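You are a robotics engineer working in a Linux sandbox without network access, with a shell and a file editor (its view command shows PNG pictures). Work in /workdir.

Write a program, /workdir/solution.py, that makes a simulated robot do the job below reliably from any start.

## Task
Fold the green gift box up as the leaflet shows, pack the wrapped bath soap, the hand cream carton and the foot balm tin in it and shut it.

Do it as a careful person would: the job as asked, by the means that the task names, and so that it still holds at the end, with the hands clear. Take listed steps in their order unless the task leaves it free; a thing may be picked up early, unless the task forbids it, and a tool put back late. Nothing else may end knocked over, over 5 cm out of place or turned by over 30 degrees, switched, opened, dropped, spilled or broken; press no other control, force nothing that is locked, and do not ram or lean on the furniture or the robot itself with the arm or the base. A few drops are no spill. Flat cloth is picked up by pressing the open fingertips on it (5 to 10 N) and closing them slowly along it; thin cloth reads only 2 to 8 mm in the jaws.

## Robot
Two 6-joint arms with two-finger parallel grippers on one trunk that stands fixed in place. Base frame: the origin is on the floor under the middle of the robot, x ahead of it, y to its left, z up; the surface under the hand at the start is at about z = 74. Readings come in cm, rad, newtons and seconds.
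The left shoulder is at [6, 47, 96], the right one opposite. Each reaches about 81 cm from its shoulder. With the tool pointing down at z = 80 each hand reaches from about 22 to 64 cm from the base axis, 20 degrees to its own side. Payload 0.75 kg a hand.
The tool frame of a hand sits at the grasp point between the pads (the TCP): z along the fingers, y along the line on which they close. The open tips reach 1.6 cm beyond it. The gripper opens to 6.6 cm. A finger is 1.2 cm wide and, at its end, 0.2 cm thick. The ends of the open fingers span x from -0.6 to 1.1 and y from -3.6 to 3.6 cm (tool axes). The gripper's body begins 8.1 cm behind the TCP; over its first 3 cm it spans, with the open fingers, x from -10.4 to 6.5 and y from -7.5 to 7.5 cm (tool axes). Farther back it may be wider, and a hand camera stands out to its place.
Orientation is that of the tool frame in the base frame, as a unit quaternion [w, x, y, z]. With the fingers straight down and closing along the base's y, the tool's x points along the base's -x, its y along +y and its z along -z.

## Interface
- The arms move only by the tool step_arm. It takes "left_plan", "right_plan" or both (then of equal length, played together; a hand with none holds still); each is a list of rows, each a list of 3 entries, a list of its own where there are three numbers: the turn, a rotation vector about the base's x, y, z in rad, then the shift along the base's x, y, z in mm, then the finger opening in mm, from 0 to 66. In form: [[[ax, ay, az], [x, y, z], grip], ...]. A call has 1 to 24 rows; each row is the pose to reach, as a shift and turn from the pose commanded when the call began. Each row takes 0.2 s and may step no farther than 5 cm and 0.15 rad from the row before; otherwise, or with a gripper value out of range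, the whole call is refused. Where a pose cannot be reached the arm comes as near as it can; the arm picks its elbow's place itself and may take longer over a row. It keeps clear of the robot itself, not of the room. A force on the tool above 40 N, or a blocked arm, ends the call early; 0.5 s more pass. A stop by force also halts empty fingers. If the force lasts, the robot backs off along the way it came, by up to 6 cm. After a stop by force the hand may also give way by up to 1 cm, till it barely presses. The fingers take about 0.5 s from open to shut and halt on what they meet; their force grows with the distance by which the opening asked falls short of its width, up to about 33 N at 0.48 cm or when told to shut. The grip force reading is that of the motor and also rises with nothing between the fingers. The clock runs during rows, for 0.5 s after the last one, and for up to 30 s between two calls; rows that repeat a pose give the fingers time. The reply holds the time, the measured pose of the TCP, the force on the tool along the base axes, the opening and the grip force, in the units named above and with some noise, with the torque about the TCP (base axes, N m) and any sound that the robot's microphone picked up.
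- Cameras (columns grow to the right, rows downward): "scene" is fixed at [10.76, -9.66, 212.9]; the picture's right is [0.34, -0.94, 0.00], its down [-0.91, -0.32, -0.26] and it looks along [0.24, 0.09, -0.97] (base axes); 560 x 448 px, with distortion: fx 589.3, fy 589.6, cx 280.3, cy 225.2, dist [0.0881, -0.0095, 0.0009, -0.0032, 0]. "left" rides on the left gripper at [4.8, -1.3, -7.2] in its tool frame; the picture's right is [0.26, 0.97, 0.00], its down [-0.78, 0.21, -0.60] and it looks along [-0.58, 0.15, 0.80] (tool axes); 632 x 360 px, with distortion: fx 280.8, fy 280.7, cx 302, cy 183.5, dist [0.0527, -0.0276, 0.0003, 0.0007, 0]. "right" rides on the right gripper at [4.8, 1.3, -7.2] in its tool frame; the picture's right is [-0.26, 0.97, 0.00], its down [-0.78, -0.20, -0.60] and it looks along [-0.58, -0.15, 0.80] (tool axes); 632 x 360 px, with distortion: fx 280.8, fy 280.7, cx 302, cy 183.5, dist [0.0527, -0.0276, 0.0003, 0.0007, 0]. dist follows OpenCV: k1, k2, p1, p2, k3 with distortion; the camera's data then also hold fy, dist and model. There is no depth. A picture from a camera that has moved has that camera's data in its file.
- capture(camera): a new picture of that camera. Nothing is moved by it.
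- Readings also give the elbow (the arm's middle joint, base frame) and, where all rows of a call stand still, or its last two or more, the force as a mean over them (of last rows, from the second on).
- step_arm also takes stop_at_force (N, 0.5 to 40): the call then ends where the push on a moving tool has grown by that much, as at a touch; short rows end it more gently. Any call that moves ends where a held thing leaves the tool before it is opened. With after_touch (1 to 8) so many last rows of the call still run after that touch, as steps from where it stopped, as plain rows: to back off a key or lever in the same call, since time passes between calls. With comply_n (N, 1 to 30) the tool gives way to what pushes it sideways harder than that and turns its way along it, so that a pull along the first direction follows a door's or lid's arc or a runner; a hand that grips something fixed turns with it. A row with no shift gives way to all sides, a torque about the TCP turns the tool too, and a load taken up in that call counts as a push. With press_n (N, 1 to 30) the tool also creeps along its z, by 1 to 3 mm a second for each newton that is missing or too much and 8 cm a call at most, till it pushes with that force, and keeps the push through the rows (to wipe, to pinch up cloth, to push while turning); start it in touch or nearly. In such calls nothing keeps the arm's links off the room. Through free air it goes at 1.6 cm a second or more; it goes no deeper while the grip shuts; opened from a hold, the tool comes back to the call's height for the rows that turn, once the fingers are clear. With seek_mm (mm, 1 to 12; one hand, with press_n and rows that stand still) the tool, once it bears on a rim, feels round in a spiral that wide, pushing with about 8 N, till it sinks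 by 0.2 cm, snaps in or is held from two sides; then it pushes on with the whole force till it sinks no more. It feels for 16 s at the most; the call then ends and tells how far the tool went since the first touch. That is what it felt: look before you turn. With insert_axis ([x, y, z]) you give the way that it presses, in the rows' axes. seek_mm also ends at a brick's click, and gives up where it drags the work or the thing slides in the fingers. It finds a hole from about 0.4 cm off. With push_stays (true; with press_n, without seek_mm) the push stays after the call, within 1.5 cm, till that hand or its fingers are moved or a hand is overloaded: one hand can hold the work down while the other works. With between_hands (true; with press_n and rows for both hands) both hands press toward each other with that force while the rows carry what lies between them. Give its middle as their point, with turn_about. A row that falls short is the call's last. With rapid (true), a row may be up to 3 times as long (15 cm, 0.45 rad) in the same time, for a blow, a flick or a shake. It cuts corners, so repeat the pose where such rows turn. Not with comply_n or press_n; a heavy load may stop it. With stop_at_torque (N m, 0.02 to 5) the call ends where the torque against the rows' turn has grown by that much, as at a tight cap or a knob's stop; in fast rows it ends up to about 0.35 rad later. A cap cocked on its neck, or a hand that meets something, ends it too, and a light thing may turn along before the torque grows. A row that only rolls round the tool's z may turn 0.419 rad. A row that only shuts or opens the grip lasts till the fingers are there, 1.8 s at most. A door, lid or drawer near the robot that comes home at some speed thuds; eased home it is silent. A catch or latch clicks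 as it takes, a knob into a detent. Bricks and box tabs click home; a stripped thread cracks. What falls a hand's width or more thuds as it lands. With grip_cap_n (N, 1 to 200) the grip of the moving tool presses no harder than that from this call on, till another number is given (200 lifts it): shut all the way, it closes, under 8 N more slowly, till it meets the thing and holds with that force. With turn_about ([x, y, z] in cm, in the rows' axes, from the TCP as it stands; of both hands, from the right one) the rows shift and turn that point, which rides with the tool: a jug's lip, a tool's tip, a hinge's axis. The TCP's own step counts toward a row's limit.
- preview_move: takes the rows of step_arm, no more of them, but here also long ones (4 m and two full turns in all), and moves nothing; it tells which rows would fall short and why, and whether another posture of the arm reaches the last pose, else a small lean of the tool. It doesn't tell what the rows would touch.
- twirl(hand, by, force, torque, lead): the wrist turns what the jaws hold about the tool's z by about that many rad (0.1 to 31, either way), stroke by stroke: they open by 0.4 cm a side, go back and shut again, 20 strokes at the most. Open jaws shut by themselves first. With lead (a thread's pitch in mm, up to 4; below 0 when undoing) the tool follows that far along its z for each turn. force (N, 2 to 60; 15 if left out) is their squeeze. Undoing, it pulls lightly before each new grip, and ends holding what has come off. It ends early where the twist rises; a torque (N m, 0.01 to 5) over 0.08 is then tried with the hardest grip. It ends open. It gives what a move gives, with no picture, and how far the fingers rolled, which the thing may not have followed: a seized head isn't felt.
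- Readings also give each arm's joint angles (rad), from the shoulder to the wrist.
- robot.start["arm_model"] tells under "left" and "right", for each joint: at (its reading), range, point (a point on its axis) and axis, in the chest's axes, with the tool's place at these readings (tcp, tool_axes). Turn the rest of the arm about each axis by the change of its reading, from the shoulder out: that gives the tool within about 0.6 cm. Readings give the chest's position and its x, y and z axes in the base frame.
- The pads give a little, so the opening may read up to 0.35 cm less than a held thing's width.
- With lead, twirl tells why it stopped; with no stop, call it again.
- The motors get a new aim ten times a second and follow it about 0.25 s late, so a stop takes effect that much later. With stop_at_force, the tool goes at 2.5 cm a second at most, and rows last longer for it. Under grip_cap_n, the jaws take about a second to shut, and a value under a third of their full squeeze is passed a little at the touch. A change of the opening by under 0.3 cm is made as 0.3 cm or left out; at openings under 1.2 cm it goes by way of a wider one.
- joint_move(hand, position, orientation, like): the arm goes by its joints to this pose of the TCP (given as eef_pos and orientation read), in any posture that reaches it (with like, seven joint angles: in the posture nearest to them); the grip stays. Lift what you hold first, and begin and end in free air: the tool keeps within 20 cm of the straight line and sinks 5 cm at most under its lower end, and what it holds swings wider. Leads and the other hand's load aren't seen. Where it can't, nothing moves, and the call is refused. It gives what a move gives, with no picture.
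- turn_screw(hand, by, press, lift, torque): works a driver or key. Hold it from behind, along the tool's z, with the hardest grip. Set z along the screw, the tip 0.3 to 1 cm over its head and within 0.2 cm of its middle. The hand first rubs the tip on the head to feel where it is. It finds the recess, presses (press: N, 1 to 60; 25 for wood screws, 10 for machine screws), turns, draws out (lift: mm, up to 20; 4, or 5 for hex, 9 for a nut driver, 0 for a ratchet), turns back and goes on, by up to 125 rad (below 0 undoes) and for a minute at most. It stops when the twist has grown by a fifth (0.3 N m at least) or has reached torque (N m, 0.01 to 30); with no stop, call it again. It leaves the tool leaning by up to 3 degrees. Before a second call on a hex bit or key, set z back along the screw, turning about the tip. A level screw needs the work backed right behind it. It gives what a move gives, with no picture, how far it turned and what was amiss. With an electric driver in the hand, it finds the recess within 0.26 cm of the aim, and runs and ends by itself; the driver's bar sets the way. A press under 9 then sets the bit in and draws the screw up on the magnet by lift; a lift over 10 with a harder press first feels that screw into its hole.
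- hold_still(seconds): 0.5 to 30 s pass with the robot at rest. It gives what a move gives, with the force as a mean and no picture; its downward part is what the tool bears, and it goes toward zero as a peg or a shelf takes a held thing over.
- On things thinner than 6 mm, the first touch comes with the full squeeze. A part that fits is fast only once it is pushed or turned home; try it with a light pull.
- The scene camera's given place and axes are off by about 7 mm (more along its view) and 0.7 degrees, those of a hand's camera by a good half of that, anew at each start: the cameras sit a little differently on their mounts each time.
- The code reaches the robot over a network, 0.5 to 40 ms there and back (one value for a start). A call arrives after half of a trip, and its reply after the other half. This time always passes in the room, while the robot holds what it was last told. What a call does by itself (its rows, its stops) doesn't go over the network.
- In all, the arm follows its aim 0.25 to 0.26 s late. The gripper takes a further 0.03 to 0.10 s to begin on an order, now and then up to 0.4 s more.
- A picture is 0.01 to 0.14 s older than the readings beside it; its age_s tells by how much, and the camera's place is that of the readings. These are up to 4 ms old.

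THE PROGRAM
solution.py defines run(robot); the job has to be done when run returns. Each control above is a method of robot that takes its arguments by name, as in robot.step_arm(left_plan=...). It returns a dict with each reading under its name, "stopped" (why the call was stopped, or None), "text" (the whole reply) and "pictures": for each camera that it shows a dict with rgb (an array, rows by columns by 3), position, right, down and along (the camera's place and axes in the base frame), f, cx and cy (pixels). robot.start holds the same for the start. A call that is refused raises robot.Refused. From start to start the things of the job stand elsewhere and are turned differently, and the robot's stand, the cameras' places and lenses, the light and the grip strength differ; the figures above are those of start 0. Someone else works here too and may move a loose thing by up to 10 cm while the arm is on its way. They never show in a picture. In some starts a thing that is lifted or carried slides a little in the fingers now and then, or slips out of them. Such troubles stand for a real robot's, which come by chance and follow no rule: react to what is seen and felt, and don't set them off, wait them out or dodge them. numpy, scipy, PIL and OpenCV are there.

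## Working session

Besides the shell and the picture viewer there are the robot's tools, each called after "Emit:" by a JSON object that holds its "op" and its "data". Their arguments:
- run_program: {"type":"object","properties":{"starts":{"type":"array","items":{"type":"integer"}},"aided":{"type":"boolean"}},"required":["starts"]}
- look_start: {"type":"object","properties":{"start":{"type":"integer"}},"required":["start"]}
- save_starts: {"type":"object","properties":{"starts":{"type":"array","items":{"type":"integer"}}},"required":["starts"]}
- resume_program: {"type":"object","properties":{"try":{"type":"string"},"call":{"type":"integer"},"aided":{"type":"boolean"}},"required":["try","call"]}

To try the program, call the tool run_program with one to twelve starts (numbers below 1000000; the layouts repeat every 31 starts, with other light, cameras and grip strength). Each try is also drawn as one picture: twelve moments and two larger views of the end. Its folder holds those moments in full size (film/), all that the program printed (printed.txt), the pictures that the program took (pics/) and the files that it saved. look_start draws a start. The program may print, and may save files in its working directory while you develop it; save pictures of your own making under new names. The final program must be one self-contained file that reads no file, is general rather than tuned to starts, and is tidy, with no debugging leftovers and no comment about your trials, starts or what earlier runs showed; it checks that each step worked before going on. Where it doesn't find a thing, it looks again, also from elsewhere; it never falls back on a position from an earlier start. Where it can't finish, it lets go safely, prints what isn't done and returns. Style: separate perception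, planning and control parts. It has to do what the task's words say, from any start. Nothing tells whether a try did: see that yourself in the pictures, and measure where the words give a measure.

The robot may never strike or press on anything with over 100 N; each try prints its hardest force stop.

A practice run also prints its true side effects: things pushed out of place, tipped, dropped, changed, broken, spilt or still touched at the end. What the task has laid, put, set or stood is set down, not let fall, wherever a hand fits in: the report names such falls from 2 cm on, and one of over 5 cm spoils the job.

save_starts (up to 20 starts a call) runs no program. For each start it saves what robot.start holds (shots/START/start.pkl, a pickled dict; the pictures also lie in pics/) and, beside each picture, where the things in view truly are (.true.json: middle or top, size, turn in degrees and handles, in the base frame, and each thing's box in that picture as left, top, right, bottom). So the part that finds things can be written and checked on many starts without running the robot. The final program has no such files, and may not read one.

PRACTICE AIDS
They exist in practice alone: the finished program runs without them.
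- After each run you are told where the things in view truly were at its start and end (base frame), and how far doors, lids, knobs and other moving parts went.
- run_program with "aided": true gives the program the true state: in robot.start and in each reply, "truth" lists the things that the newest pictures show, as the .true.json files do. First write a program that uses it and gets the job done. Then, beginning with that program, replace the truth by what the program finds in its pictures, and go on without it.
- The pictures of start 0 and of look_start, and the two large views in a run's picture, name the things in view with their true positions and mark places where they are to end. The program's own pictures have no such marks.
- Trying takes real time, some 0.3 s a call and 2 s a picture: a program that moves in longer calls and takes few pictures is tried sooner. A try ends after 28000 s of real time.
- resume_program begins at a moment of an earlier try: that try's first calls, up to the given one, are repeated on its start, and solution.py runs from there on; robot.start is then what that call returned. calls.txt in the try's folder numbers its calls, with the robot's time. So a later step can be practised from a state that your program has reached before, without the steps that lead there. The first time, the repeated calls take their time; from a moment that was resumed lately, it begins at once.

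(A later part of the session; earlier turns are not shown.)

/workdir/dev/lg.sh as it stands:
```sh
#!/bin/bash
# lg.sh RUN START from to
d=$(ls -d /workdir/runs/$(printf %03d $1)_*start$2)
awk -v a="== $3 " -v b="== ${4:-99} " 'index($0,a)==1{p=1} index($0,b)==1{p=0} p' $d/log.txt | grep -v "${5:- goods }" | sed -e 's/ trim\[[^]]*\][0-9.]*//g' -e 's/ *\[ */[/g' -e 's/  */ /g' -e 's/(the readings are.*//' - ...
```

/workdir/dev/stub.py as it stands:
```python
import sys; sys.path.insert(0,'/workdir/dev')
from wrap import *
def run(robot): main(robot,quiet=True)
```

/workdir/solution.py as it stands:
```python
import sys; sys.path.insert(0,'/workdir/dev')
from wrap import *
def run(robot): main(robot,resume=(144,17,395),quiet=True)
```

View /workdir/tmp/v.png

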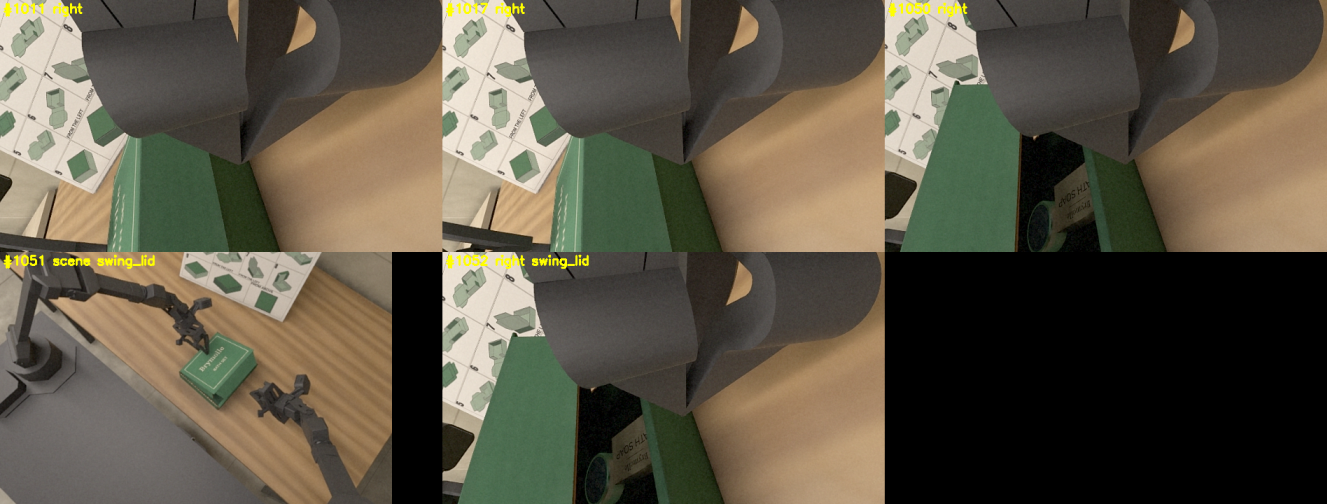

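```bash
cd /workdir; grep -H "tuck from\|does not hang" runs/1[2-4]*/log.txt | sed 's/runs.//; s/.log.txt//' | awk '{printf "%s %s %s %s | ", $1,$4,$5,$6} END{print ""}'; dev/lg.sh 144 395 17 | head -20; sed -n 1000,1012p runs/146_start395/calls.txt
```

```text
121_start356: 57   | 121_start357: 64   | 121_start358: 57   | 121_start362: 56   | 124_start367: 47   | 124_start368: 52   | 124_start369: 56   | 124_start370: 60   | 124_start371: 57   | 124_start372: 61   | 128_start365:Trying flap does not | 128_start365:Trying flap does not | 128_start365:Trying flap does not | 128_start365:Trying flap does not | 128_start365:Trying flap does not | 128_start365:Trying flap does not | 128_start366:Trying flap does not | 128_start366:Trying flap does not | 128_start366:Trying flap does not | 128_start366:Trying flap does not | 128_start366:Trying flap does not | 128_start366:Trying flap does not | 128_start366:Trying flap does not | 128_start366: 56   | 128_start373: 56   | 128_start375: 57   | 128_start376: 52   | 128_start377: 65   | 128_start378: 58   | 139_start387: 70 62  | 139_start388: 64 55  | 139_start389: 57 55  | 139_start389: 65 55  | 139_start389: 66 55  | 139_start389: 65 55  | 139_start389: 66 55  | 139_start390: 63 55  | 139_start391: 53 55  | 139_start392: 62 55  | 139_start393: 65 55  | 139_start394: 58 55  | 139_start398: 53 55  | 143_start389: 58 55  | 144_start395:Trying flap does not | 146_start395:Trying flap does not | 146_start395: 59 55  | 
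== 17 #989 shut the lid[81s] bw=21 fw=90 iw=89 lbe=87 lfe=90 llw=90 ls=89 lf=75 rbe=88 rfe=90 rlw=91 rs=89 wt=90
 plan Tuck (1,) 5.0 
 #992 approach r[39.5 5.7 -1. ] e[-1.5 1.3 1.5] bw=17/21 l=4/-1 w0.000
 plan LidPush (1,) 5.0 
 #1000 approach l[39.5 5.8 -0.7] e[-1.5 1.4 1.8] bw=19/21 l=4/-1 w0.001
Trying again: the flap does not hang where it can be tucked in.
 #1024 look_over[32.1 -33.8 1.5] e[-0. 15.3 3. ] bw=126/34 l=32/24 w0.157
 #1027 look_over l[32. -33.2 -0.6] e[-0. 15.9 1.3] bw=127/34 l=31/24 w0.073
 move Carry ('right side', 'right', 1, 0, 0)[32. -33.2 -0.6] ->[32. -16. 0.]
 !1029['stopped in row 11 (right hand): force at 48 N 
Trying again: a move was stopped: stopped in row 11 (right hand): force at 48 N 
 #1034 look_over[33. -33.6 -2.4] e[1.5 15.2 5.1] bw=149/36 l=-1/17 w0.203
 #1037 look_over l[33. -33.2 -2.5] e[1.5 15.6 5. ] bw=155/36 l=-8/17 w0.101
 move Carry ('right side', 'right', 1, 0, 0)[33. -33.2 -2.5] ->[33.5 -16. 0. ]
 !1039['stopped in row 11 (right hand): force at 47 N 
Trying again: a move was stopped: stopped in row 11 (right hand): force at 47 N 
 #1044 look_over[35. -33.4 -10.4] e[3.8 15.1 6.4] bw=159/36 l=-9/16 w0.215
 #1047 look_over l[35.1 -33. -12.6] e[3.9 15.5 4.4] bw=156/36 l=-5/16 w0.107
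 move Carry ('right side', 'right', 1, 0, 0)[35.1 -33. -12.6] ->[35. -16. -10.]
 #1051 approach r[36.2 -26.8 30.3] e[-11.4 17.5 -2. ] w0.186
1000 1922.6 s capture
1001 1927.0 s step_arm
1002 1927.9 s step_arm
1003 1928.9 s step_arm
1004 1934.2 s step_arm
1005 1937.2 s step_arm
1006 1939.4 s step_arm
1007 1941.4 s step_arm
1008 1942.4 s step_arm
1009 1943.7 s step_arm
1010 1944.7 s step_arm
1011 1944.7 s capture
1012 1946.4 s step_arm
```

```bash
cd /workdir; cp dev/stub.py solution.py; rm -rf src_147; cp -r src src_147; df -h . | tail -1
```

```text
/dev/vda        252G   12G   70G  15% /
```

Emit:
{"op": "run_program", "data": {"starts": [396,397,393,399,400,401,402,403,404,405,406,407], "aided": true}}

```text
start 396: the program ran to its end; ended at 1506 s after 845 calls; force stops 0; side effects: none; picture: runs/147_start396/film.png
truly, at the start (base frame, cm): green gift box middle [28.2, 14.6, 74.1], turned 21.0 degrees; wrapped bath soap middle [23.6, -19.4, 75.1], turned 116.0 degrees; green gift box inside top [28.1, 14.7, 74.3], turned 21.0 degrees; hand cream carton middle [46.5, -8.8, 75.1], turned -148.0 degrees; foot balm tin middle [39.4, -22.5, 75.1], turned 111.0 degrees; green gift box front wall middle [32.3, 4.0, 74.1], turned to -0.0 degrees (shut 90.0, open 0.0); green gift box right side middle [39.7, 19.1, 74.1], turned to 0.0 degrees (shut 90.0, open 0.0); green gift box right front ear middle [43.7, 8.6, 74.1], turned to -0.0 degrees (shut 90.0, open 0.0); green gift box wall top middle [33.4, 1.2, 74.1], turned to -0.0 degrees (shut 90.0, open 0.0); green gift box inner wall middle [34.4, -1.5, 74.1], turned to -0.0 degrees (shut 90.0, open 0.0); green gift box back wall middle [24.1, 25.1, 74.1], turned to -0.0 degrees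 (shut 90.0, open 0.0); green gift box left side middle [16.7, 10.1, 74.1], turned to 0.0 degrees (shut 90.0, open 0.0); green gift box right back ear middle [35.6, 29.5, 74.1], turned to 0.0 degrees (shut 90.0, open 0.0); green gift box left front ear middle [20.8, -0.4, 74.1], turned to -0.0 degrees (shut 90.0, open 0.0); green gift box lid middle [20.2, 35.2, 74.1], turned to -0.0 degrees (shut 90.0, open 0.0); green gift box right lid wing middle [30.5, 39.6, 74.1], turned to 0.0 degrees (shut 90.0, open 0.0)
truly, at the end (base frame, cm): green gift box middle [38.4, -3.3, 74.1], turned 1.0 degrees; wrapped bath soap middle [41.0, -5.9, 75.4], turned -89.0 degrees; foot balm tin middle [39.9, 2.1, 75.4], turned -31.0 degrees; leaflet middle [62.1, 31.0, 87.3], turned -79.0 degrees; green gift box wall top middle [38.5, -11.6, 79.5], turned to 82.4 degrees (shut 90.0, open 0.0); green gift box front wall middle [38.5, -12.0, 76.8], turned to 89.5 degrees (shut 90.0, open 0.0); green gift box inner wall middle [38.5, -11.3, 76.9], turned to 96.8 degrees (shut 90.0, open 0.0); green gift box lid flap middle [38.5, -10.8, 76.6], turned to 85.2 degrees (shut 90.0, open 0.0); green gift box right front ear middle [45.3, -11.5, 76.8], turned to 89.6 degrees (shut 90.0, open 0.0); green gift box back wall middle [38.2, 5.5, 76.8], turned to 87.8 degrees (shut 90.0, open 0.0)
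truly, parts that move: green gift box front wall turns from 90 (shut) to 0 (open) degrees: -0 at the start, -0.3 to 90.6 on the way, 89.5 at the end; green gift box right side turns from 90 (shut) to 0 (open) degrees: 0 at the start, 0 to 148.5 on the way, 89.7 at the end; green gift box right front ear turns from 90 (shut) to 0 (open) degrees: -0 at the start, -32.9 to 159.2 on the way, 89.6 at the end; green gift box wall top turns from 90 (shut) to 0 (open) degrees: -0 at the start, -0.1 to 83 on the way, 82.4 at the end; green gift box inner wall turns from 90 (shut) to 0 (open) degrees: -0 at the start, -0.1 to 123.4 on the way, 96.8 at the end; green gift box back wall turns from 90 (shut) to 0 (open) degrees: -0 at the start, -1 to 90.5 on the way, 87.8 at the end; green gift box left side turns from 90 (shut) to 0 (open) degrees: 0 at the start, 0 to 146.9 on the way, 89.7 at the end; green gift box right back ear turns from 90 (shut) to 0 (open) degrees: 0 at the start, -32.8 to 160.5 on the way, 89.5 at the end
3 Trying again: a move was stopped: stopped in row 1 (left hand): the held thing left the tool; the commanded po
#845 [1123s] bw=88 fw=90 iw=97 lbe=90 lfe=90 llw=90 ls=90 l=95 lf=85 rbe=90 rfe=90 rlw=89 rs=90 wt=82

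start 397: the program ran to its end; ended at 1369 s after 769 calls; force stops 2, the hardest at 40 N; side effects: none; picture: runs/147_start397/film.png
truly, at the start (base frame, cm): green gift box middle [34.4, 21.1, 74.1], turned 48.0 degrees; wrapped bath soap middle [43.8, -4.2, 75.1], turned -27.0 degrees; green gift box inside top [34.2, 21.3, 74.3], turned 48.0 degrees; hand cream carton middle [55.9, -20.6, 75.1], turned 92.0 degrees; foot balm tin middle [53.4, 2.3, 75.1], turned -116.0 degrees; leaflet middle [66.1, 36.0, 87.3], turned -53.0 degrees; green gift box right side middle [42.6, 30.3, 74.1], turned to 0.0 degrees (shut 90.0, open 0.0); green gift box right front ear middle [51.0, 22.7, 74.1], turned to -0.0 degrees (shut 90.0, open 0.0); green gift box right back ear middle [34.3, 37.8, 74.1], turned to 0.0 degrees (shut 90.0, open 0.0); green gift box left front ear middle [34.5, 4.5, 74.1], turned to -0.0 degrees (shut 90.0, open 0.0); green gift box front wall middle [42.8, 13.5, 74.1], turned to -0.0 degrees (shut 90.0, open 0.0); green gift box wall top middle [45.0, 11.5, 74.1], turned to -0.0 degrees (shut 90.0, open 0.0); green gift box back wall middle [26.0, 28.7, 74.1], turned to -0.0 degrees (shut 90.0, open 0.0); green gift box inner wall middle [47.2, 9.6, 74.1], turned to -0.0 degrees (shut 90.0, open 0.0); green gift box right lid wing middle [25.3, 44.6, 74.1], turned to 0.0 degrees (shut 90.0, open 0.0); green gift box left side middle [26.1, 12.0, 74.1], turned to 0.0 degrees (shut 90.0, open 0.0)
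truly, at the end (base frame, cm): green gift box middle [42.8, 1.5, 74.1], turned 10.0 degrees; wrapped bath soap middle [45.7, -0.4, 75.4], turned 100.0 degrees; foot balm tin middle [43.8, 6.6, 75.4], turned -46.0 degrees; leaflet middle [66.1, 36.0, 87.3], turned -53.0 degrees; green gift box right back ear middle [47.9, 10.9, 76.8], turned to 89.5 degrees (shut 90.0, open 0.0); green gift box wall top middle [44.2, -6.7, 79.5], turned to 86.0 degrees (shut 90.0, open 0.0); green gift box front wall middle [44.3, -7.0, 76.8], turned to 89.5 degrees (shut 90.0, open 0.0); green gift box inner wall middle [44.1, -6.3, 76.9], turned to 93.2 degrees (shut 90.0, open 0.0); green gift box lid flap middle [44.1, -5.9, 76.6], turned to 85.8 degrees (shut 90.0, open 0.0)
truly, parts that move: green gift box right side turns from 90 (shut) to 0 (open) degrees: 0 at the start, 0 to 140.3 on the way, 89.6 at the end; green gift box right front ear turns from 90 (shut) to 0 (open) degrees: -0 at the start, -11.3 to 159.1 on the way, 89.6 at the end; green gift box right back ear turns from 90 (shut) to 0 (open) degrees: 0 at the start, -11.3 to 157.4 on the way, 89.5 at the end; green gift box left front ear turns from 90 (shut) to 0 (open) degrees: -0 at the start, -21.9 to 161.4 on the way, 89.6 at the end; green gift box front wall turns from 90 (shut) to 0 (open) degrees: -0 at the start, -0.1 to 90.5 on the way, 89.5 at the end; green gift box wall top turns from 90 (shut) to 0 (open) degrees: -0 at the start, -0.2 to 86.3 on the way, 86 at the end; green gift box back wall turns from 90 (shut) to 0 (open) degrees: -0 at the start, -1.5 to 90.6 on the way, 88.2 at the end; green gift box inner wall turns from 90 (shut) to 0 (open) degrees: -0 at the start, -0.4 to 114.4 on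 the way, 93.2 at the end
3 Trying again: a move was stopped: stopped in row 9 (left hand): the force on the tool passed its limit at 40 N
10 Trying again: a move was stopped: stopped in row 13 (left hand): the force on the tool passed its limit at 40 
#769 [1037s] bw=88 fw=90 iw=93 lbe=90 lfe=90 llw=89 ls=90 l=94 lf=86 rbe=90 rfe=90 rlw=89 rs=90 wt=86

start 393: the program ran to its end; ended at 1446 s after 805 calls; force stops 1, the hardest at 43 N; side effects: none; picture: runs/147_start393/film.png
truly, at the start (base frame, cm): green gift box middle [34.2, 19.2, 74.1], turned -37.0 degrees; wrapped bath soap middle [45.6, -12.5, 75.1], turned 84.0 degrees; green gift box inside top [34.3, 19.3, 74.3], turned -37.0 degrees; hand cream carton middle [30.6, -18.2, 75.1], turned -25.0 degrees; foot balm tin middle [22.7, -7.4, 75.1], turned -27.0 degrees; green gift box right front ear middle [37.3, 2.8, 74.1], turned to -0.0 degrees (shut 90.0, open 0.0); green gift box back wall middle [40.9, 28.3, 74.1], turned to -0.0 degrees (shut 90.0, open 0.0); green gift box right side middle [44.1, 11.9, 74.1], turned to 0.0 degrees (shut 90.0, open 0.0); green gift box left side middle [24.3, 26.5, 74.1], turned to 0.0 degrees (shut 90.0, open 0.0); green gift box front wall middle [27.4, 10.1, 74.1], turned to -0.0 degrees (shut 90.0, open 0.0); green gift box inner wall middle [23.9, 5.4, 74.1], turned to -0.0 degrees (shut 90.0, open 0.0); green gift box right back ear middle [50.8, 20.9, 74.1], turned to 0.0 degrees (shut 90.0, open 0.0); green gift box left back ear middle [31.0, 35.6, 74.1], turned to 0.0 degrees (shut 90.0, open 0.0); green gift box wall top middle [25.6, 7.7, 74.1], turned to -0.0 degrees (shut 90.0, open 0.0); green gift box left front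 ear middle [17.6, 17.5, 74.1], turned to -0.0 degrees (shut 90.0, open 0.0); green gift box lid middle [47.4, 37.0, 74.1], turned to 0.0 degrees (shut 90.0, open 0.0)
truly, at the end (base frame, cm): green gift box middle [36.8, -0.8, 74.1], turned -8.0 degrees; wrapped bath soap middle [39.0, -3.6, 75.4], turned 82.0 degrees; foot balm tin middle [39.1, 3.7, 75.4], turned 45.0 degrees; green gift box wall top middle [35.7, -9.1, 79.5], turned to 85.0 degrees (shut 90.0, open 0.0); green gift box front wall middle [35.6, -9.4, 76.8], turned to 89.5 degrees (shut 90.0, open 0.0); green gift box inner wall middle [35.7, -8.7, 76.9], turned to 94.2 degrees (shut 90.0, open 0.0); green gift box lid flap middle [35.8, -8.3, 77.4], turned to 87.7 degrees (shut 90.0, open 0.0); green gift box right front ear middle [42.4, -10.0, 76.8], turned to 89.6 degrees (shut 90.0, open 0.0); green gift box back wall middle [38.0, 7.9, 76.8], turned to 87.6 degrees (shut 90.0, open 0.0); green gift box right back ear middle [44.6, 6.5, 76.8], turned to 89.5 degrees (shut 90.0, open 0.0)
truly, parts that move: green gift box right front ear turns from 90 (shut) to 0 (open) degrees: -0 at the start, -29.9 to 161 on the way, 89.6 at the end; green gift box back wall turns from 90 (shut) to 0 (open) degrees: -0 at the start, -1.6 to 90.6 on the way, 87.6 at the end; green gift box right side turns from 90 (shut) to 0 (open) degrees: 0 at the start, 0 to 146.6 on the way, 89.6 at the end; green gift box left side turns from 90 (shut) to 0 (open) degrees: 0 at the start, 0 to 146.3 on the way, 89.6 at the end; green gift box front wall turns from 90 (shut) to 0 (open) degrees: -0 at the start, -0.1 to 90.5 on the way, 89.5 at the end; green gift box inner wall turns from 90 (shut) to 0 (open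) degrees: -0 at the start, -0.1 to 115.6 on the way, 94.2 at the end; green gift box right back ear turns from 90 (shut) to 0 (open) degrees: 0 at the start, -12.8 to 159.6 on the way, 89.5 at the end; green gift box left back ear turns from 90 (shut) to 0 (open) degrees: 0 at the start, -28.1 to 157.9 on the way, 90 at the end
3 Trying again: a move was stopped: stopped in row 7 (left hand): the force on the tool passed its limit at 43 N
#805 [1127s] bw=88 fw=90 iw=94 lbe=90 lfe=90 llw=90 ls=90 l=92 lf=88 rbe=90 rfe=90 rlw=89 rs=90 wt=85

start 399: the program ran to its end; ended at 1285 s after 695 calls; force stops 0; side effects: none; picture: runs/147_start399/film.png
truly, at the start (base frame, cm): green gift box middle [43.5, 11.9, 74.1], turned 1.0 degrees; wrapped bath soap middle [28.4, -21.1, 75.1], turned 165.0 degrees; green gift box inside top [43.5, 12.1, 74.3], turned 1.0 degrees; hand cream carton middle [37.5, -13.7, 75.1], turned -174.0 degrees; foot balm tin middle [55.2, -21.1, 75.1], turned -67.0 degrees; green gift box left side middle [31.2, 11.7, 74.1], turned to 0.0 degrees (shut 90.0, open 0.0); green gift box left front ear middle [31.4, 0.5, 74.1], turned to -0.0 degrees (shut 90.0, open 0.0); green gift box left back ear middle [31.0, 23.0, 74.1], turned to 0.0 degrees (shut 90.0, open 0.0); green gift box front wall middle [43.7, 0.6, 74.1], turned to -0.0 degrees (shut 90.0, open 0.0); green gift box inner wall middle [43.8, -5.4, 74.1], turned to -0.0 degrees (shut 90.0, open 0.0); green gift box wall top middle [43.7, -2.4, 74.1], turned to -0.0 degrees (shut 90.0, open 0.0); green gift box back wall middle [43.3, 23.2, 74.1], turned to -0.0 degrees (shut 90.0, open 0.0); green gift box right side middle [55.8, 12.1, 74.1],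 turned to 0.0 degrees (shut 90.0, open 0.0); green gift box right front ear middle [56.0, 0.8, 74.1], turned to -0.0 degrees (shut 90.0, open 0.0); green gift box left lid wing middle [31.9, 34.2, 74.1], turned to 0.0 degrees (shut 90.0, open 0.0); green gift box right back ear middle [55.6, 23.3, 74.1], turned to 0.0 degrees (shut 90.0, open 0.0)
truly, at the end (base frame, cm): green gift box middle [34.7, 2.4, 74.1], turned -1.0 degrees; wrapped bath soap middle [37.4, 0.2, 75.4], turned -91.0 degrees; foot balm tin middle [36.7, 7.7, 75.4], turned 87.0 degrees; green gift box back wall middle [34.9, 11.1, 76.8], turned to 87.6 degrees (shut 90.0, open 0.0); green gift box right back ear middle [41.6, 10.6, 76.8], turned to 89.5 degrees (shut 90.0, open 0.0); green gift box wall top middle [34.6, -6.0, 79.5], turned to 84.4 degrees (shut 90.0, open 0.0); green gift box front wall middle [34.6, -6.3, 76.8], turned to 89.5 degrees (shut 90.0, open 0.0); green gift box inner wall middle [34.6, -5.6, 76.9], turned to 94.8 degrees (shut 90.0, open 0.0); green gift box lid flap middle [34.6, -5.2, 77.0], turned to 86.8 degrees (shut 90.0, open 0.0); green gift box right front ear middle [41.3, -6.1, 76.8], turned to 89.6 degrees (shut 90.0, open 0.0)
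truly, parts that move: green gift box left side turns from 90 (shut) to 0 (open) degrees: 0 at the start, 0 to 143.9 on the way, 89.6 at the end; green gift box left front ear turns from 90 (shut) to 0 (open) degrees: -0 at the start, -23.2 to 161.5 on the way, 89.6 at the end; green gift box left back ear turns from 90 (shut) to 0 (open) degrees: 0 at the start, -23.1 to 158.6 on the way, 89.5 at the end; green gift box front wall turns from 90 (shut) to 0 (open) degrees: -0 at the start, -0.1 to 91.1 on the way, 89.5 at the end; green gift box inner wall turns from 90 (shut) to 0 (open) degrees: -0 at the start, -0.1 to 120.5 on the way, 94.8 at the end; green gift box wall top turns from 90 (shut) to 0 (open) degrees: -0 at the start, -0.1 to 85.6 on the way, 84.4 at the end; green gift box back wall turns from 90 (shut) to 0 (open) degrees: -0 at the start, -1.6 to 90.5 on the way, 87.6 at the end; green gift box right side turns from 90 (shut) to 0 (open) degrees: 0 at the start, 0 to 143.1 on the way, 89.6 at the end
#695 [944s] bw=88 fw=90 iw=95 lbe=90 lfe=90 llw=90 ls=90 l=93 lf=87 rbe=90 rfe=90 rlw=90 rs=90 wt=84

start 400: the program ran to its end; ended at 1321 s after 724 calls; force stops 0; side effects: none; picture: runs/147_start400/film.png
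truly, at the start (base frame, cm): green gift box middle [36.4, 15.5, 74.1], turned 23.0 degrees; wrapped bath soap middle [55.0, -27.7, 75.1], turned -53.0 degrees; green gift box inside top [36.3, 15.7, 74.3], turned 23.0 degrees; hand cream carton middle [52.8, -8.7, 75.1], turned 75.0 degrees; foot balm tin middle [37.9, -24.0, 75.1], turned 46.0 degrees; green gift box front wall middle [40.7, 5.0, 74.1], turned to -0.0 degrees (shut 90.0, open 0.0); green gift box left side middle [25.0, 10.8, 74.1], turned to 0.0 degrees (shut 90.0, open 0.0); green gift box left front ear middle [29.3, 0.4, 74.1], turned to -0.0 degrees (shut 90.0, open 0.0); green gift box wall top middle [41.9, 2.3, 74.1], turned to -0.0 degrees (shut 90.0, open 0.0); green gift box inner wall middle [43.0, -0.4, 74.1], turned to -0.0 degrees (shut 90.0, open 0.0); green gift box back wall middle [32.0, 26.0, 74.1], turned to -0.0 degrees (shut 90.0, open 0.0); green gift box right side middle [47.8, 20.2, 74.1], turned to 0.0 degrees (shut 90.0, open 0.0); green gift box left back ear middle [20.7, 21.2, 74.1], turned to 0.0 degrees (shut 90.0, open 0.0); green gift box right front ear middle [52.1, 9.8, 74.1], turned to -0.0 degrees (shut 90.0, open 0.0); green gift box right back ear middle [43.4, 30.6, 74.1], turned to 0.0 degrees (shut 90.0, open 0.0); green gift box lid middle [27.9, 35.9, 74.1], turned to -0.0 degrees (shut 90.0, open 0.0)
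truly, at the end (base frame, cm): green gift box middle [36.5, -1.2, 74.1], turned -10.0 degrees; wrapped bath soap middle [38.7, -4.1, 75.4], turned -100.0 degrees; green gift box wall top middle [35.1, -9.5, 79.5], turned to 85.9 degrees (shut 90.0, open 0.0); green gift box front wall middle [35.0, -9.8, 76.8], turned to 89.5 degrees (shut 90.0, open 0.0); green gift box right front ear middle [41.7, -10.6, 76.8], turned to 89.6 degrees (shut 90.0, open 0.0); green gift box inner wall middle [35.1, -9.1, 76.9], turned to 93.3 degrees (shut 90.0, open 0.0); green gift box lid flap middle [35.2, -8.6, 77.2], turned to 87.1 degrees (shut 90.0, open 0.0); green gift box back wall middle [38.0, 7.4, 76.8], turned to 87.6 degrees (shut 90.0, open 0.0)
truly, parts that move: green gift box front wall turns from 90 (shut) to 0 (open) degrees: -0 at the start, -0.1 to 90.6 on the way, 89.5 at the end; green gift box left side turns from 90 (shut) to 0 (open) degrees: 0 at the start, 0 to 142.7 on the way, 89.6 at the end; green gift box left front ear turns from 90 (shut) to 0 (open) degrees: -0 at the start, -19.5 to 161.7 on the way, 89.6 at the end; green gift box wall top turns from 90 (shut) to 0 (open) degrees: -0 at the start, -0.1 to 89.3 on the way, 85.9 at the end; green gift box inner wall turns from 90 (shut) to 0 (open) degrees: -0 at the start, -0.1 to 111.7 on the way, 93.3 at the end; green gift box back wall turns from 90 (shut) to 0 (open) degrees: -0 at the start, -1.5 to 90.6 on the way, 87.6 at the end; green gift box right side turns from 90 (shut) to 0 (open) degrees: 0 at the start, 0 to 144.3 on the way, 89.6 at the end; green gift box left back ear turns from 90 (shut) to 0 (open) degrees: 0 at the start, -19.4 to 159.5 on the way, 89.5 at the end
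3 Trying again: a move was stopped: stopped in row 1 (left hand): the held thing left the tool; the commanded po
#724 [988s] bw=88 fw=90 iw=93 lbe=90 lfe=90 llw=88 ls=90 l=93 lf=87 rbe=90 rfe=90 rlw=90 rs=90 wt=86

start 401: the program ran to its end; ended at 1416 s after 808 calls; force stops 0; side effects: none; picture: runs/147_start401/film.png
truly, at the start (base frame, cm): green gift box middle [46.4, 20.2, 74.1], turned 4.0 degrees; wrapped bath soap middle [44.7, -11.9, 75.1], turned -54.0 degrees; green gift box inside top [46.4, 20.4, 74.3], turned 4.0 degrees; hand cream carton middle [51.7, -28.1, 75.1], turned -94.0 degrees; foot balm tin middle [35.1, -10.4, 75.1], turned 122.0 degrees; green gift box left side middle [34.2, 19.4, 74.1], turned to 0.0 degrees (shut 90.0, open 0.0); green gift box left back ear middle [33.4, 30.7, 74.1], turned to 0.0 degrees (shut 90.0, open 0.0); green gift box left front ear middle [34.9, 8.2, 74.1], turned to -0.0 degrees (shut 90.0, open 0.0); green gift box back wall middle [45.7, 31.5, 74.1], turned to -0.0 degrees (shut 90.0, open 0.0); green gift box front wall middle [47.2, 8.9, 74.1], turned to -0.0 degrees (shut 90.0, open 0.0); green gift box inner wall middle [47.6, 3.0, 74.1], turned to -0.0 degrees (shut 90.0, open 0.0); green gift box wall top middle [47.4, 5.9, 74.1], turned to -0.0 degrees (shut 90.0, open 0.0); green gift box left lid wing middle [33.7, 41.9, 74.1], turned to 0.0 degrees (shut 90.0, open 0.0); green gift box right side middle [58.7, 21.0, 74.1], turned to 0.0 degrees (shut 90.0, open 0.0); green gift box lid middle [45.0, 42.3, 74.1], turned to 0.0 degrees (shut 90.0, open 0.0); green gift box right back ear middle [58.0, 32.3, 74.1], turned to 0.0 degrees (shut 90.0, open 0.0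)
truly, at the end (base frame, cm): green gift box middle [36.9, -1.7, 74.1], turned -10.0 degrees; wrapped bath soap middle [38.9, -4.6, 75.4], turned 80.0 degrees; green gift box wall top middle [35.4, -9.9, 79.5], turned to 85.8 degrees (shut 90.0, open 0.0); green gift box front wall middle [35.3, -10.2, 76.8], turned to 89.5 degrees (shut 90.0, open 0.0); green gift box right front ear middle [42.0, -11.1, 76.8], turned to 89.6 degrees (shut 90.0, open 0.0); green gift box inner wall middle [35.4, -9.5, 76.9], turned to 93.4 degrees (shut 90.0, open 0.0); green gift box lid flap middle [35.5, -9.1, 76.6], turned to 85.7 degrees (shut 90.0, open 0.0); green gift box back wall middle [38.5, 6.9, 76.8], turned to 88.2 degrees (shut 90.0, open 0.0)
truly, parts that move: green gift box left side turns from 90 (shut) to 0 (open) degrees: 0 at the start, 0 to 147.7 on the way, 89.6 at the end; green gift box left back ear turns from 90 (shut) to 0 (open) degrees: 0 at the start, -30.2 to 162.1 on the way, 89.5 at the end; green gift box left front ear turns from 90 (shut) to 0 (open) degrees: -0 at the start, -30.3 to 159.6 on the way, 89.6 at the end; green gift box back wall turns from 90 (shut) to 0 (open) degrees: -0 at the start, -1.2 to 90.6 on the way, 88.2 at the end; green gift box front wall turns from 90 (shut) to 0 (open) degrees: -0 at the start, -0.1 to 90.5 on the way, 89.5 at the end; green gift box inner wall turns from 90 (shut) to 0 (open) degrees: -0 at the start, -0.1 to 111.9 on the way, 93.4 at the end; green gift box wall top turns from 90 (shut) to 0 (open) degrees: -0 at the start, -0.1 to 85.9 on the way, 85.8 at the end; green gift box left lid wing turns from 90 (shut) to 0 (open) degrees: 0 at the start, 0 to 158.6 on the way, 89.8 at the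 end
8 Trying again: a pose was out of reach.
#808 [1035s] bw=88 fw=90 iw=93 lbe=90 lfe=90 llw=90 ls=90 l=94 lf=86 rbe=90 rfe=90 rlw=90 rs=90 wt=86

start 402: the program ran to its end; ended at 1428 s after 794 calls; force stops 0; side effects: none; picture: runs/147_start402/film.png
truly, at the start (base frame, cm): green gift box middle [43.6, 22.2, 74.1], turned 11.0 degrees; wrapped bath soap middle [54.3, -8.6, 75.1], turned -16.0 degrees; green gift box inside top [43.6, 22.3, 74.3], turned 11.0 degrees; hand cream carton middle [28.0, -3.1, 75.1], turned 39.0 degrees; foot balm tin middle [39.9, -8.0, 75.1], turned 4.0 degrees; green gift box left side middle [31.5, 19.9, 74.1], turned to 0.0 degrees (shut 90.0, open 0.0); green gift box left front ear middle [33.6, 8.8, 74.1], turned to -0.0 degrees (shut 90.0, open 0.0); green gift box inner wall middle [46.8, 5.2, 74.1], turned to -0.0 degrees (shut 90.0, open 0.0); green gift box front wall middle [45.7, 11.0, 74.1], turned to -0.0 degrees (shut 90.0, open 0.0); green gift box left back ear middle [29.4, 30.9, 74.1], turned to 0.0 degrees (shut 90.0, open 0.0); green gift box back wall middle [41.5, 33.3, 74.1], turned to -0.0 degrees (shut 90.0, open 0.0); green gift box wall top middle [46.3, 8.1, 74.1], turned to -0.0 degrees (shut 90.0, open 0.0); green gift box right side middle [55.7, 24.5, 74.1], turned to 0.0 degrees (shut 90.0, open 0.0); green gift box right front ear middle [57.8, 13.4, 74.1], turned to -0.0 degrees (shut 90.0, open 0.0); green gift box right back ear middle [53.6, 35.5, 74.1], turned to 0.0 degrees (shut 90.0, open 0.0); green gift box left lid wing middle [28.4, 42.1, 74.1], turned to 0.0 degrees (shut 90.0, open 0.0)
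truly, at the end (base frame, cm): green gift box middle [37.5, -1.4, 74.1], turned -13.0 degrees; wrapped bath soap middle [39.6, -4.6, 75.4], turned 77.0 degrees; green gift box wall top middle [35.7, -9.6, 79.5], turned to 86.3 degrees (shut 90.0, open 0.0); green gift box front wall middle [35.6, -9.9, 76.8], turned to 89.5 degrees (shut 90.0, open 0.0); green gift box right front ear middle [42.3, -11.0, 76.8], turned to 89.6 degrees (shut 90.0, open 0.0); green gift box inner wall middle [35.8, -9.2, 76.9], turned to 92.9 degrees (shut 90.0, open 0.0); green gift box lid flap middle [35.9, -8.8, 76.6], turned to 85.6 degrees (shut 90.0, open 0.0); green gift box back wall middle [39.5, 7.1, 76.8], turned to 88.1 degrees (shut 90.0, open 0.0)
truly, parts that move: green gift box left side turns from 90 (shut) to 0 (open) degrees: 0 at the start, 0 to 146 on the way, 89.6 at the end; green gift box left front ear turns from 90 (shut) to 0 (open) degrees: -0 at the start, -26.9 to 159.7 on the way, 89.6 at the end; green gift box inner wall turns from 90 (shut) to 0 (open) degrees: -0 at the start, -0 to 110.6 on the way, 92.9 at the end; green gift box front wall turns from 90 (shut) to 0 (open) degrees: -0 at the start, -0.1 to 90.5 on the way, 89.5 at the end; green gift box left back ear turns from 90 (shut) to 0 (open) degrees: 0 at the start, -26.9 to 159.5 on the way, 89.5 at the end; green gift box back wall turns from 90 (shut) to 0 (open) degrees: -0 at the start, -0.6 to 90.6 on the way, 88.1 at the end; green gift box wall top turns from 90 (shut) to 0 (open) degrees: -0 at the start, -0.1 to 86.4 on the way, 86.3 at the end; green gift box right side turns from 90 (shut) to 0 (open) degrees: 0 at the start, 0 to 146.9 on the way, 89.6 at the end
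#794 [1080s] bw=88 fw=90 iw=93 lbe=90 lfe=90 llw=89 ls=90 l=94 lf=86 rbe=90 rfe=90 rlw=90 rs=90 wt=86

start 403: the program ran to its end; ended at 1249 s after 691 calls; force stops 0; side effects: none; picture: runs/147_start403/film.png
truly, at the start (base frame, cm): green gift box middle [40.7, 4.2, 74.1], turned 21.0 degrees; wrapped bath soap middle [64.0, -24.0, 75.1], turned 92.0 degrees; green gift box inside top [40.6, 4.4, 74.3], turned 21.0 degrees; hand cream carton middle [50.7, -21.6, 75.1], turned 21.0 degrees; foot balm tin middle [45.2, -30.0, 75.1], turned -66.0 degrees; green gift box back wall middle [36.6, 14.8, 74.1], turned to -0.0 degrees (shut 90.0, open 0.0); green gift box left side middle [29.2, -0.2, 74.1], turned to 0.0 degrees (shut 90.0, open 0.0); green gift box left back ear middle [25.2, 10.3, 74.1], turned to 0.0 degrees (shut 90.0, open 0.0); green gift box inner wall middle [46.9, -11.9, 74.1], turned to -0.0 degrees (shut 90.0, open 0.0); green gift box front wall middle [44.8, -6.3, 74.1], turned to -0.0 degrees (shut 90.0, open 0.0); green gift box left front ear middle [33.3, -10.7, 74.1], turned to -0.0 degrees (shut 90.0, open 0.0); green gift box right side middle [52.2, 8.7, 74.1], turned to 0.0 degrees (shut 90.0, open 0.0); green gift box wall top middle [45.8, -9.1, 74.1], turned to -0.0 degrees (shut 90.0, open 0.0); green gift box lid middle [32.7, 24.9, 74.1], turned to -0.0 degrees (shut 90.0, open 0.0); green gift box right back ear middle [48.1, 19.2, 74.1], turned to 0.0 degrees (shut 90.0, open 0.0); green gift box left lid wing middle [22.1, 21.1, 74.1], turned to 0.0 degrees (shut 90.0, open 0.0)
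truly, at the end (base frame, cm): green gift box middle [36.5, 1.0, 74.1], turned -5.0 degrees; wrapped bath soap middle [39.0, -1.4, 75.4], turned 85.0 degrees; foot balm tin middle [38.7, 6.3, 75.4], turned -96.0 degrees; green gift box wall top middle [35.8, -7.4, 79.5], turned to 86.5 degrees (shut 90.0, open 0.0); green gift box back wall middle [37.3, 9.7, 76.8], turned to 87.6 degrees (shut 90.0, open 0.0); green gift box front wall middle [35.8, -7.7, 76.8], turned to 89.5 degrees (shut 90.0, open 0.0); green gift box inner wall middle [35.8, -7.0, 76.9], turned to 92.7 degrees (shut 90.0, open 0.0); green gift box right front ear middle [42.5, -7.9, 76.8], turned to 89.6 degrees (shut 90.0, open 0.0); green gift box lid flap middle [35.9, -6.5, 77.1], turned to 86.9 degrees (shut 90.0, open 0.0); green gift box right back ear middle [44.0, 8.7, 76.8], turned to 89.5 degrees (shut 90.0, open 0.0)
truly, parts that move: green gift box back wall turns from 90 (shut) to 0 (open) degrees: -0 at the start, -1.5 to 90.5 on the way, 87.6 at the end; green gift box left side turns from 90 (shut) to 0 (open) degrees: 0 at the start, 0 to 140.1 on the way, 89.6 at the end; green gift box left back ear turns from 90 (shut) to 0 (open) degrees: 0 at the start, -11.2 to 158.7 on the way, 89.5 at the end; green gift box inner wall turns from 90 (shut) to 0 (open) degrees: -0 at the start, -0.1 to 110.4 on the way, 92.7 at the end; green gift box front wall turns from 90 (shut) to 0 (open) degrees: -0 at the start, -0.1 to 90.5 on the way, 89.5 at the end; green gift box left front ear turns from 90 (shut) to 0 (open) degrees: -0 at the start, -11.3 to 159.3 on the way, 89.6 at the end; green gift box right side turns from 90 (shut) to 0 (open) degrees: 0 at the start, 0 to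 143.5 on the way, 89.6 at the end; green gift box wall top turns from 90 (shut) to 0 (open) degrees: -0 at the start, -0.1 to 96.1 on the way, 86.5 at the end
#691 [942s] bw=88 fw=90 iw=93 lbe=90 lfe=90 llw=88 ls=90 l=93 lf=87 rbe=90 rfe=90 rlw=90 rs=90 wt=86

start 404: the program ran to its end; ended at 1449 s after 790 calls; force stops 0; side effects: none; picture: runs/147_start404/film.png
truly, at the start (base frame, cm): green gift box middle [38.9, 23.2, 74.1], turned 32.0 degrees; wrapped bath soap middle [62.7, -11.3, 75.1], turned 172.0 degrees; green gift box inside top [38.8, 23.4, 74.3], turned 32.0 degrees; hand cream carton middle [31.5, -20.0, 75.1], turned 122.0 degrees; foot balm tin middle [52.0, -3.4, 75.1], turned 112.0 degrees; green gift box left side middle [28.4, 16.7, 74.1], turned to 0.0 degrees (shut 90.0, open 0.0); green gift box left front ear middle [34.4, 7.2, 74.1], turned to -0.0 degrees (shut 90.0, open 0.0); green gift box front wall middle [44.9, 13.6, 74.1], turned to -0.0 degrees (shut 90.0, open 0.0); green gift box left back ear middle [22.5, 26.2, 74.1], turned to 0.0 degrees (shut 90.0, open 0.0); green gift box wall top middle [46.5, 11.1, 74.1], turned to -0.0 degrees (shut 90.0, open 0.0); green gift box back wall middle [32.9, 32.8, 74.1], turned to -0.0 degrees (shut 90.0, open 0.0); green gift box inner wall middle [48.0, 8.6, 74.1], turned to -0.0 degrees (shut 90.0, open 0.0); green gift box right side middle [49.3, 29.7, 74.1], turned to 0.0 degrees (shut 90.0, open 0.0); green gift box right front ear middle [55.3, 20.2, 74.1], turned to -0.0 degrees (shut 90.0, open 0.0); green gift box left lid wing middle [17.4, 36.3, 74.1], turned to 0.0 degrees (shut 90.0, open 0.0); green gift box right back ear middle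 [43.4, 39.3, 74.1], turned to 0.0 degrees (shut 90.0, open 0.0)
truly, at the end (base frame, cm): green gift box middle [35.8, -0.9, 74.1], turned -11.0 degrees; wrapped bath soap middle [37.9, -4.0, 75.4], turned -101.0 degrees; foot balm tin middle [38.6, 4.0, 75.4], turned -142.0 degrees; green gift box wall top middle [34.2, -9.1, 79.5], turned to 85.6 degrees (shut 90.0, open 0.0); green gift box right front ear middle [40.8, -10.4, 76.8], turned to 89.6 degrees (shut 90.0, open 0.0); green gift box front wall middle [34.1, -9.4, 76.8], turned to 89.5 degrees (shut 90.0, open 0.0); green gift box inner wall middle [34.2, -8.7, 76.9], turned to 93.6 degrees (shut 90.0, open 0.0); green gift box lid flap middle [34.3, -8.3, 77.0], turned to 86.8 degrees (shut 90.0, open 0.0); green gift box back wall middle [37.5, 7.7, 76.8], turned to 87.6 degrees (shut 90.0, open 0.0)
truly, parts that move: green gift box left side turns from 90 (shut) to 0 (open) degrees: 0 at the start, 0 to 145.1 on the way, 89.6 at the end; green gift box left front ear turns from 90 (shut) to 0 (open) degrees: -0 at the start, -24 to 161.4 on the way, 89.6 at the end; green gift box front wall turns from 90 (shut) to 0 (open) degrees: -0 at the start, -0.1 to 90.6 on the way, 89.5 at the end; green gift box left back ear turns from 90 (shut) to 0 (open) degrees: 0 at the start, -24 to 159.3 on the way, 89.5 at the end; green gift box wall top turns from 90 (shut) to 0 (open) degrees: -0 at the start, -0.1 to 97.4 on the way, 85.6 at the end; green gift box back wall turns from 90 (shut) to 0 (open) degrees: -0 at the start, -1.1 to 90.6 on the way, 87.6 at the end; green gift box inner wall turns from 90 (shut) to 0 (open) degrees: -0 at the start, -0.1 to 111.5 on the way, 93.6 at the end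; green gift box right side turns from 90 (shut) to 0 (open) degrees: 0 at the start, 0 to 147.6 on the way, 89.6 at the end
#790 [1134s] bw=88 fw=90 iw=94 lbe=90 lfe=90 llw=91 ls=90 l=93 lf=87 rbe=90 rfe=90 rlw=92 rs=90 wt=86

start 405: the program ran to its end; ended at 1431 s after 793 calls; force stops 2, the hardest at 40 N; side effects: none; picture: runs/147_start405/film.png
truly, at the start (base frame, cm): green gift box middle [47.3, 13.9, 74.1], turned -14.0 degrees; wrapped bath soap middle [66.0, -12.6, 75.1], turned -178.0 degrees; green gift box inside top [47.4, 14.0, 74.3], turned -14.0 degrees; hand cream carton middle [42.0, -30.0, 75.1], turned -179.0 degrees; foot balm tin middle [48.8, -15.0, 75.1], turned -153.0 degrees; green gift box left side middle [35.4, 16.9, 74.1], turned to 0.0 degrees (shut 90.0, open 0.0); green gift box left front ear middle [32.6, 6.0, 74.1], turned to -0.0 degrees (shut 90.0, open 0.0); green gift box front wall middle [44.5, 2.9, 74.1], turned to -0.0 degrees (shut 90.0, open 0.0); green gift box inner wall middle [43.1, -2.9, 74.1], turned to -0.0 degrees (shut 90.0, open 0.0); green gift box left back ear middle [38.2, 27.8, 74.1], turned to 0.0 degrees (shut 90.0, open 0.0); green gift box wall top middle [43.8, 0.0, 74.1], turned to -0.0 degrees (shut 90.0, open 0.0); green gift box back wall middle [50.1, 24.8, 74.1], turned to -0.0 degrees (shut 90.0, open 0.0); green gift box right side middle [59.3, 10.8, 74.1], turned to 0.0 degrees (shut 90.0, open 0.0); green gift box right front ear middle [56.5, -0.1, 74.1], turned to -0.0 degrees (shut 90.0, open 0.0); green gift box left lid wing middle [41.9, 38.4, 74.1], turned to 0.0 degrees (shut 90.0, open 0.0); green gift box lid middle [52.8, 35.3, 74.1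], turned to 0.0 degrees (shut 90.0, open 0.0)
truly, at the end (base frame, cm): green gift box middle [37.6, 0.8, 74.1], turned -9.0 degrees; wrapped bath soap middle [39.7, -1.8, 75.4], turned -99.0 degrees; foot balm tin middle [40.1, 5.3, 75.4], turned 98.0 degrees; green gift box wall top middle [36.3, -7.5, 79.5], turned to 86.1 degrees (shut 90.0, open 0.0); green gift box back wall middle [39.0, 9.4, 76.8], turned to 87.7 degrees (shut 90.0, open 0.0); green gift box front wall middle [36.2, -7.8, 76.8], turned to 89.5 degrees (shut 90.0, open 0.0); green gift box right front ear middle [42.9, -8.5, 76.8], turned to 89.6 degrees (shut 90.0, open 0.0); green gift box inner wall middle [36.3, -7.1, 76.9], turned to 93.1 degrees (shut 90.0, open 0.0); green gift box lid flap middle [36.4, -6.6, 77.0], turned to 86.5 degrees (shut 90.0, open 0.0); green gift box right back ear middle [45.6, 8.0, 76.8], turned to 89.5 degrees (shut 90.0, open 0.0)
truly, parts that move: green gift box left side turns from 90 (shut) to 0 (open) degrees: 0 at the start, 0 to 141.5 on the way, 89.6 at the end; green gift box left front ear turns from 90 (shut) to 0 (open) degrees: -0 at the start, -14.2 to 160.8 on the way, 89.6 at the end; green gift box front wall turns from 90 (shut) to 0 (open) degrees: -0 at the start, -0.1 to 90.6 on the way, 89.5 at the end; green gift box inner wall turns from 90 (shut) to 0 (open) degrees: -0 at the start, -0.1 to 110.1 on the way, 93.1 at the end; green gift box left back ear turns from 90 (shut) to 0 (open) degrees: 0 at the start, -14.1 to 158.5 on the way, 89.5 at the end; green gift box wall top turns from 90 (shut) to 0 (open) degrees: -0 at the start, -0.1 to 96.2 on the way, 86.1 at the end; green gift box back wall turns from 90 (shut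) to 0 (open) degrees: -0 at the start, -0.6 to 90.6 on the way, 87.7 at the end; green gift box right side turns from 90 (shut) to 0 (open) degrees: 0 at the start, 0 to 147.9 on the way, 89.6 at the end
2 Trying again: a move was stopped: stopped in row 12 (left hand): the force on the tool passed its limit at 40 
10 Trying again: a move was stopped: stopped in row 11 (left hand): the force on the tool passed its limit at 40 
#793 [1064s] bw=88 fw=90 iw=93 lbe=90 lfe=90 llw=90 ls=90 l=93 lf=86 rbe=90 rfe=90 rlw=89 rs=90 wt=86

start 406: the program ran to its end; ended at 1362 s after 761 calls; force stops 0; side effects: none; picture: runs/147_start406/film.png
truly, at the start (base frame, cm): green gift box middle [50.2, 25.0, 74.1], turned 18.0 degrees; wrapped bath soap middle [47.2, -24.5, 75.1], turned -108.0 degrees; green gift box inside top [50.1, 25.1, 74.3], turned 18.0 degrees; hand cream carton middle [37.0, -9.6, 75.1], turned -70.0 degrees; foot balm tin middle [55.0, -13.0, 75.1], turned 26.0 degrees; green gift box left side middle [38.5, 21.2, 74.1], turned to 0.0 degrees (shut 90.0, open 0.0); green gift box left front ear middle [42.0, 10.5, 74.1], turned to -0.0 degrees (shut 90.0, open 0.0); green gift box left back ear middle [35.0, 31.9, 74.1], turned to 0.0 degrees (shut 90.0, open 0.0); green gift box inner wall middle [55.5, 8.6, 74.1], turned to -0.0 degrees (shut 90.0, open 0.0); green gift box wall top middle [54.6, 11.4, 74.1], turned to -0.0 degrees (shut 90.0, open 0.0); green gift box front wall middle [53.7, 14.2, 74.1], turned to -0.0 degrees (shut 90.0, open 0.0); green gift box back wall middle [46.7, 35.7, 74.1], turned to -0.0 degrees (shut 90.0, open 0.0); green gift box left lid wing middle [32.5, 42.9, 74.1], turned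 to 0.0 degrees (shut 90.0, open 0.0)
truly, at the end (base frame, cm): green gift box middle [36.6, 1.3, 74.1], turned -8.0 degrees; wrapped bath soap middle [39.0, -1.4, 75.4], turned 82.0 degrees; foot balm tin middle [39.0, 5.8, 75.4], turned -147.0 degrees; green gift box back wall middle [37.8, 10.0, 76.8], turned to 87.7 degrees (shut 90.0, open 0.0); green gift box wall top middle [35.5, -6.9, 79.5], turned to 86.5 degrees (shut 90.0, open 0.0); green gift box front wall middle [35.4, -7.3, 76.8], turned to 89.5 degrees (shut 90.0, open 0.0); green gift box right front ear middle [42.2, -7.8, 76.8], turned to 89.6 degrees (shut 90.0, open 0.0); green gift box inner wall middle [35.5, -6.6, 76.9], turned to 92.7 degrees (shut 90.0, open 0.0); green gift box lid flap middle [35.6, -6.1, 76.9], turned to 86.3 degrees (shut 90.0, open 0.0); green gift box right back ear middle [44.4, 8.7, 76.8], turned to 89.5 degrees (shut 90.0, open 0.0)
truly, parts that move: green gift box left side turns from 90 (shut) to 0 (open) degrees: 0 at the start, 0 to 143.5 on the way, 89.6 at the end; green gift box left front ear turns from 90 (shut) to 0 (open) degrees: -0 at the start, -23 to 161.1 on the way, 89.6 at the end; green gift box left back ear turns from 90 (shut) to 0 (open) degrees: 0 at the start, -22.9 to 161.2 on the way, 89.5 at the end; green gift box inner wall turns from 90 (shut) to 0 (open) degrees: -0 at the start, -0.1 to 110.4 on the way, 92.7 at the end; green gift box wall top turns from 90 (shut) to 0 (open) degrees: -0 at the start, -0.1 to 88.6 on the way, 86.5 at the end; green gift box front wall turns from 90 (shut) to 0 (open) degrees: -0 at the start, -0.1 to 90.5 on the way, 89.5 at the end; green gift box back wall turns from 90 (shut) to 0 (open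) degrees: -0 at the start, -1.6 to 90.6 on the way, 87.7 at the end; green gift box left lid wing turns from 90 (shut) to 0 (open) degrees: 0 at the start, 0 to 156.2 on the way, 88.8 at the end
#761 [1029s] bw=88 fw=90 iw=93 lbe=90 lfe=90 llw=89 ls=90 l=94 lf=86 rbe=90 rfe=90 rlw=89 rs=90 wt=86

start 407: the program ran to its end; ended at 1170 s after 652 calls; force stops 0; side effects: none; picture: runs/147_start407/film.png
truly, at the start (base frame, cm): green gift box middle [42.7, 12.9, 74.1], turned 13.0 degrees; wrapped bath soap middle [57.4, -27.0, 75.1], turned 100.0 degrees; green gift box inside top [42.7, 13.0, 74.3], turned 13.0 degrees; hand cream carton middle [37.3, -25.2, 75.1], turned -78.0 degrees; foot balm tin middle [57.9, -15.3, 75.1], turned 105.0 degrees; green gift box left side middle [30.7, 10.0, 74.1], turned to 0.0 degrees (shut 90.0, open 0.0); green gift box left front ear middle [33.3, -0.9, 74.1], turned to -0.0 degrees (shut 90.0, open 0.0); green gift box front wall middle [45.3, 1.8, 74.1], turned to -0.0 degrees (shut 90.0, open 0.0); green gift box wall top middle [46.0, -1.1, 74.1], turned to -0.0 degrees (shut 90.0, open 0.0); green gift box left back ear middle [28.2, 21.0, 74.1], turned to 0.0 degrees (shut 90.0, open 0.0); green gift box inner wall middle [46.6, -3.9, 74.1], turned to -0.0 degrees (shut 90.0, open 0.0); green gift box back wall middle [40.1, 23.9, 74.1], turned to -0.0 degrees (shut 90.0, open 0.0); green gift box right side middle [54.7, 15.7, 74.1], turned to 0.0 degrees (shut 90.0, open 0.0); green gift box right front ear middle [57.2, 4.7, 74.1], turned to -0.0 degrees (shut 90.0, open 0.0); green gift box left lid wing middle [26.6, 32.2, 74.1], turned to 0.0 degrees (shut 90.0, open 0.0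); green gift box right back ear middle [52.1, 26.6, 74.1], turned to 0.0 degrees (shut 90.0, open 0.0)
truly, at the end (base frame, cm): green gift box middle [36.5, 0.3, 74.1], turned -5.0 degrees; wrapped bath soap middle [39.0, -1.9, 75.4], turned 85.0 degrees; foot balm tin middle [38.8, 5.4, 75.4], turned 174.0 degrees; green gift box wall top middle [35.8, -8.0, 79.5], turned to 86.8 degrees (shut 90.0, open 0.0); green gift box back wall middle [37.3, 9.0, 76.8], turned to 87.7 degrees (shut 90.0, open 0.0); green gift box front wall middle [35.8, -8.3, 76.8], turned to 89.5 degrees (shut 90.0, open 0.0); green gift box inner wall middle [35.8, -7.6, 76.9], turned to 92.4 degrees (shut 90.0, open 0.0); green gift box right front ear middle [42.5, -8.6, 76.8], turned to 89.6 degrees (shut 90.0, open 0.0); green gift box lid flap middle [35.9, -7.2, 76.7], turned to 85.7 degrees (shut 90.0, open 0.0); green gift box right back ear middle [44.0, 8.0, 76.8], turned to 89.5 degrees (shut 90.0, open 0.0)
truly, parts that move: green gift box left side turns from 90 (shut) to 0 (open) degrees: 0 at the start, 0 to 144.6 on the way, 89.6 at the end; green gift box left front ear turns from 90 (shut) to 0 (open) degrees: -0 at the start, -23.2 to 161 on the way, 89.6 at the end; green gift box front wall turns from 90 (shut) to 0 (open) degrees: -0 at the start, -0.1 to 90.5 on the way, 89.5 at the end; green gift box wall top turns from 90 (shut) to 0 (open) degrees: -0 at the start, -0.1 to 97.3 on the way, 86.8 at the end; green gift box left back ear turns from 90 (shut) to 0 (open) degrees: 0 at the start, -23.2 to 160 on the way, 89.5 at the end; green gift box inner wall turns from 90 (shut) to 0 (open) degrees: -0 at the start, -0.1 to 109.4 on the way, 92.4 at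 the end; green gift box back wall turns from 90 (shut) to 0 (open) degrees: -0 at the start, -0.8 to 90.5 on the way, 87.7 at the end; green gift box right side turns from 90 (shut) to 0 (open) degrees: 0 at the start, 0 to 144.4 on the way, 89.6 at the end
#652 [929s] bw=88 fw=90 iw=92 lbe=90 lfe=90 llw=90 ls=90 l=94 lf=86 rbe=90 rfe=90 rlw=91 rs=90 wt=87
```

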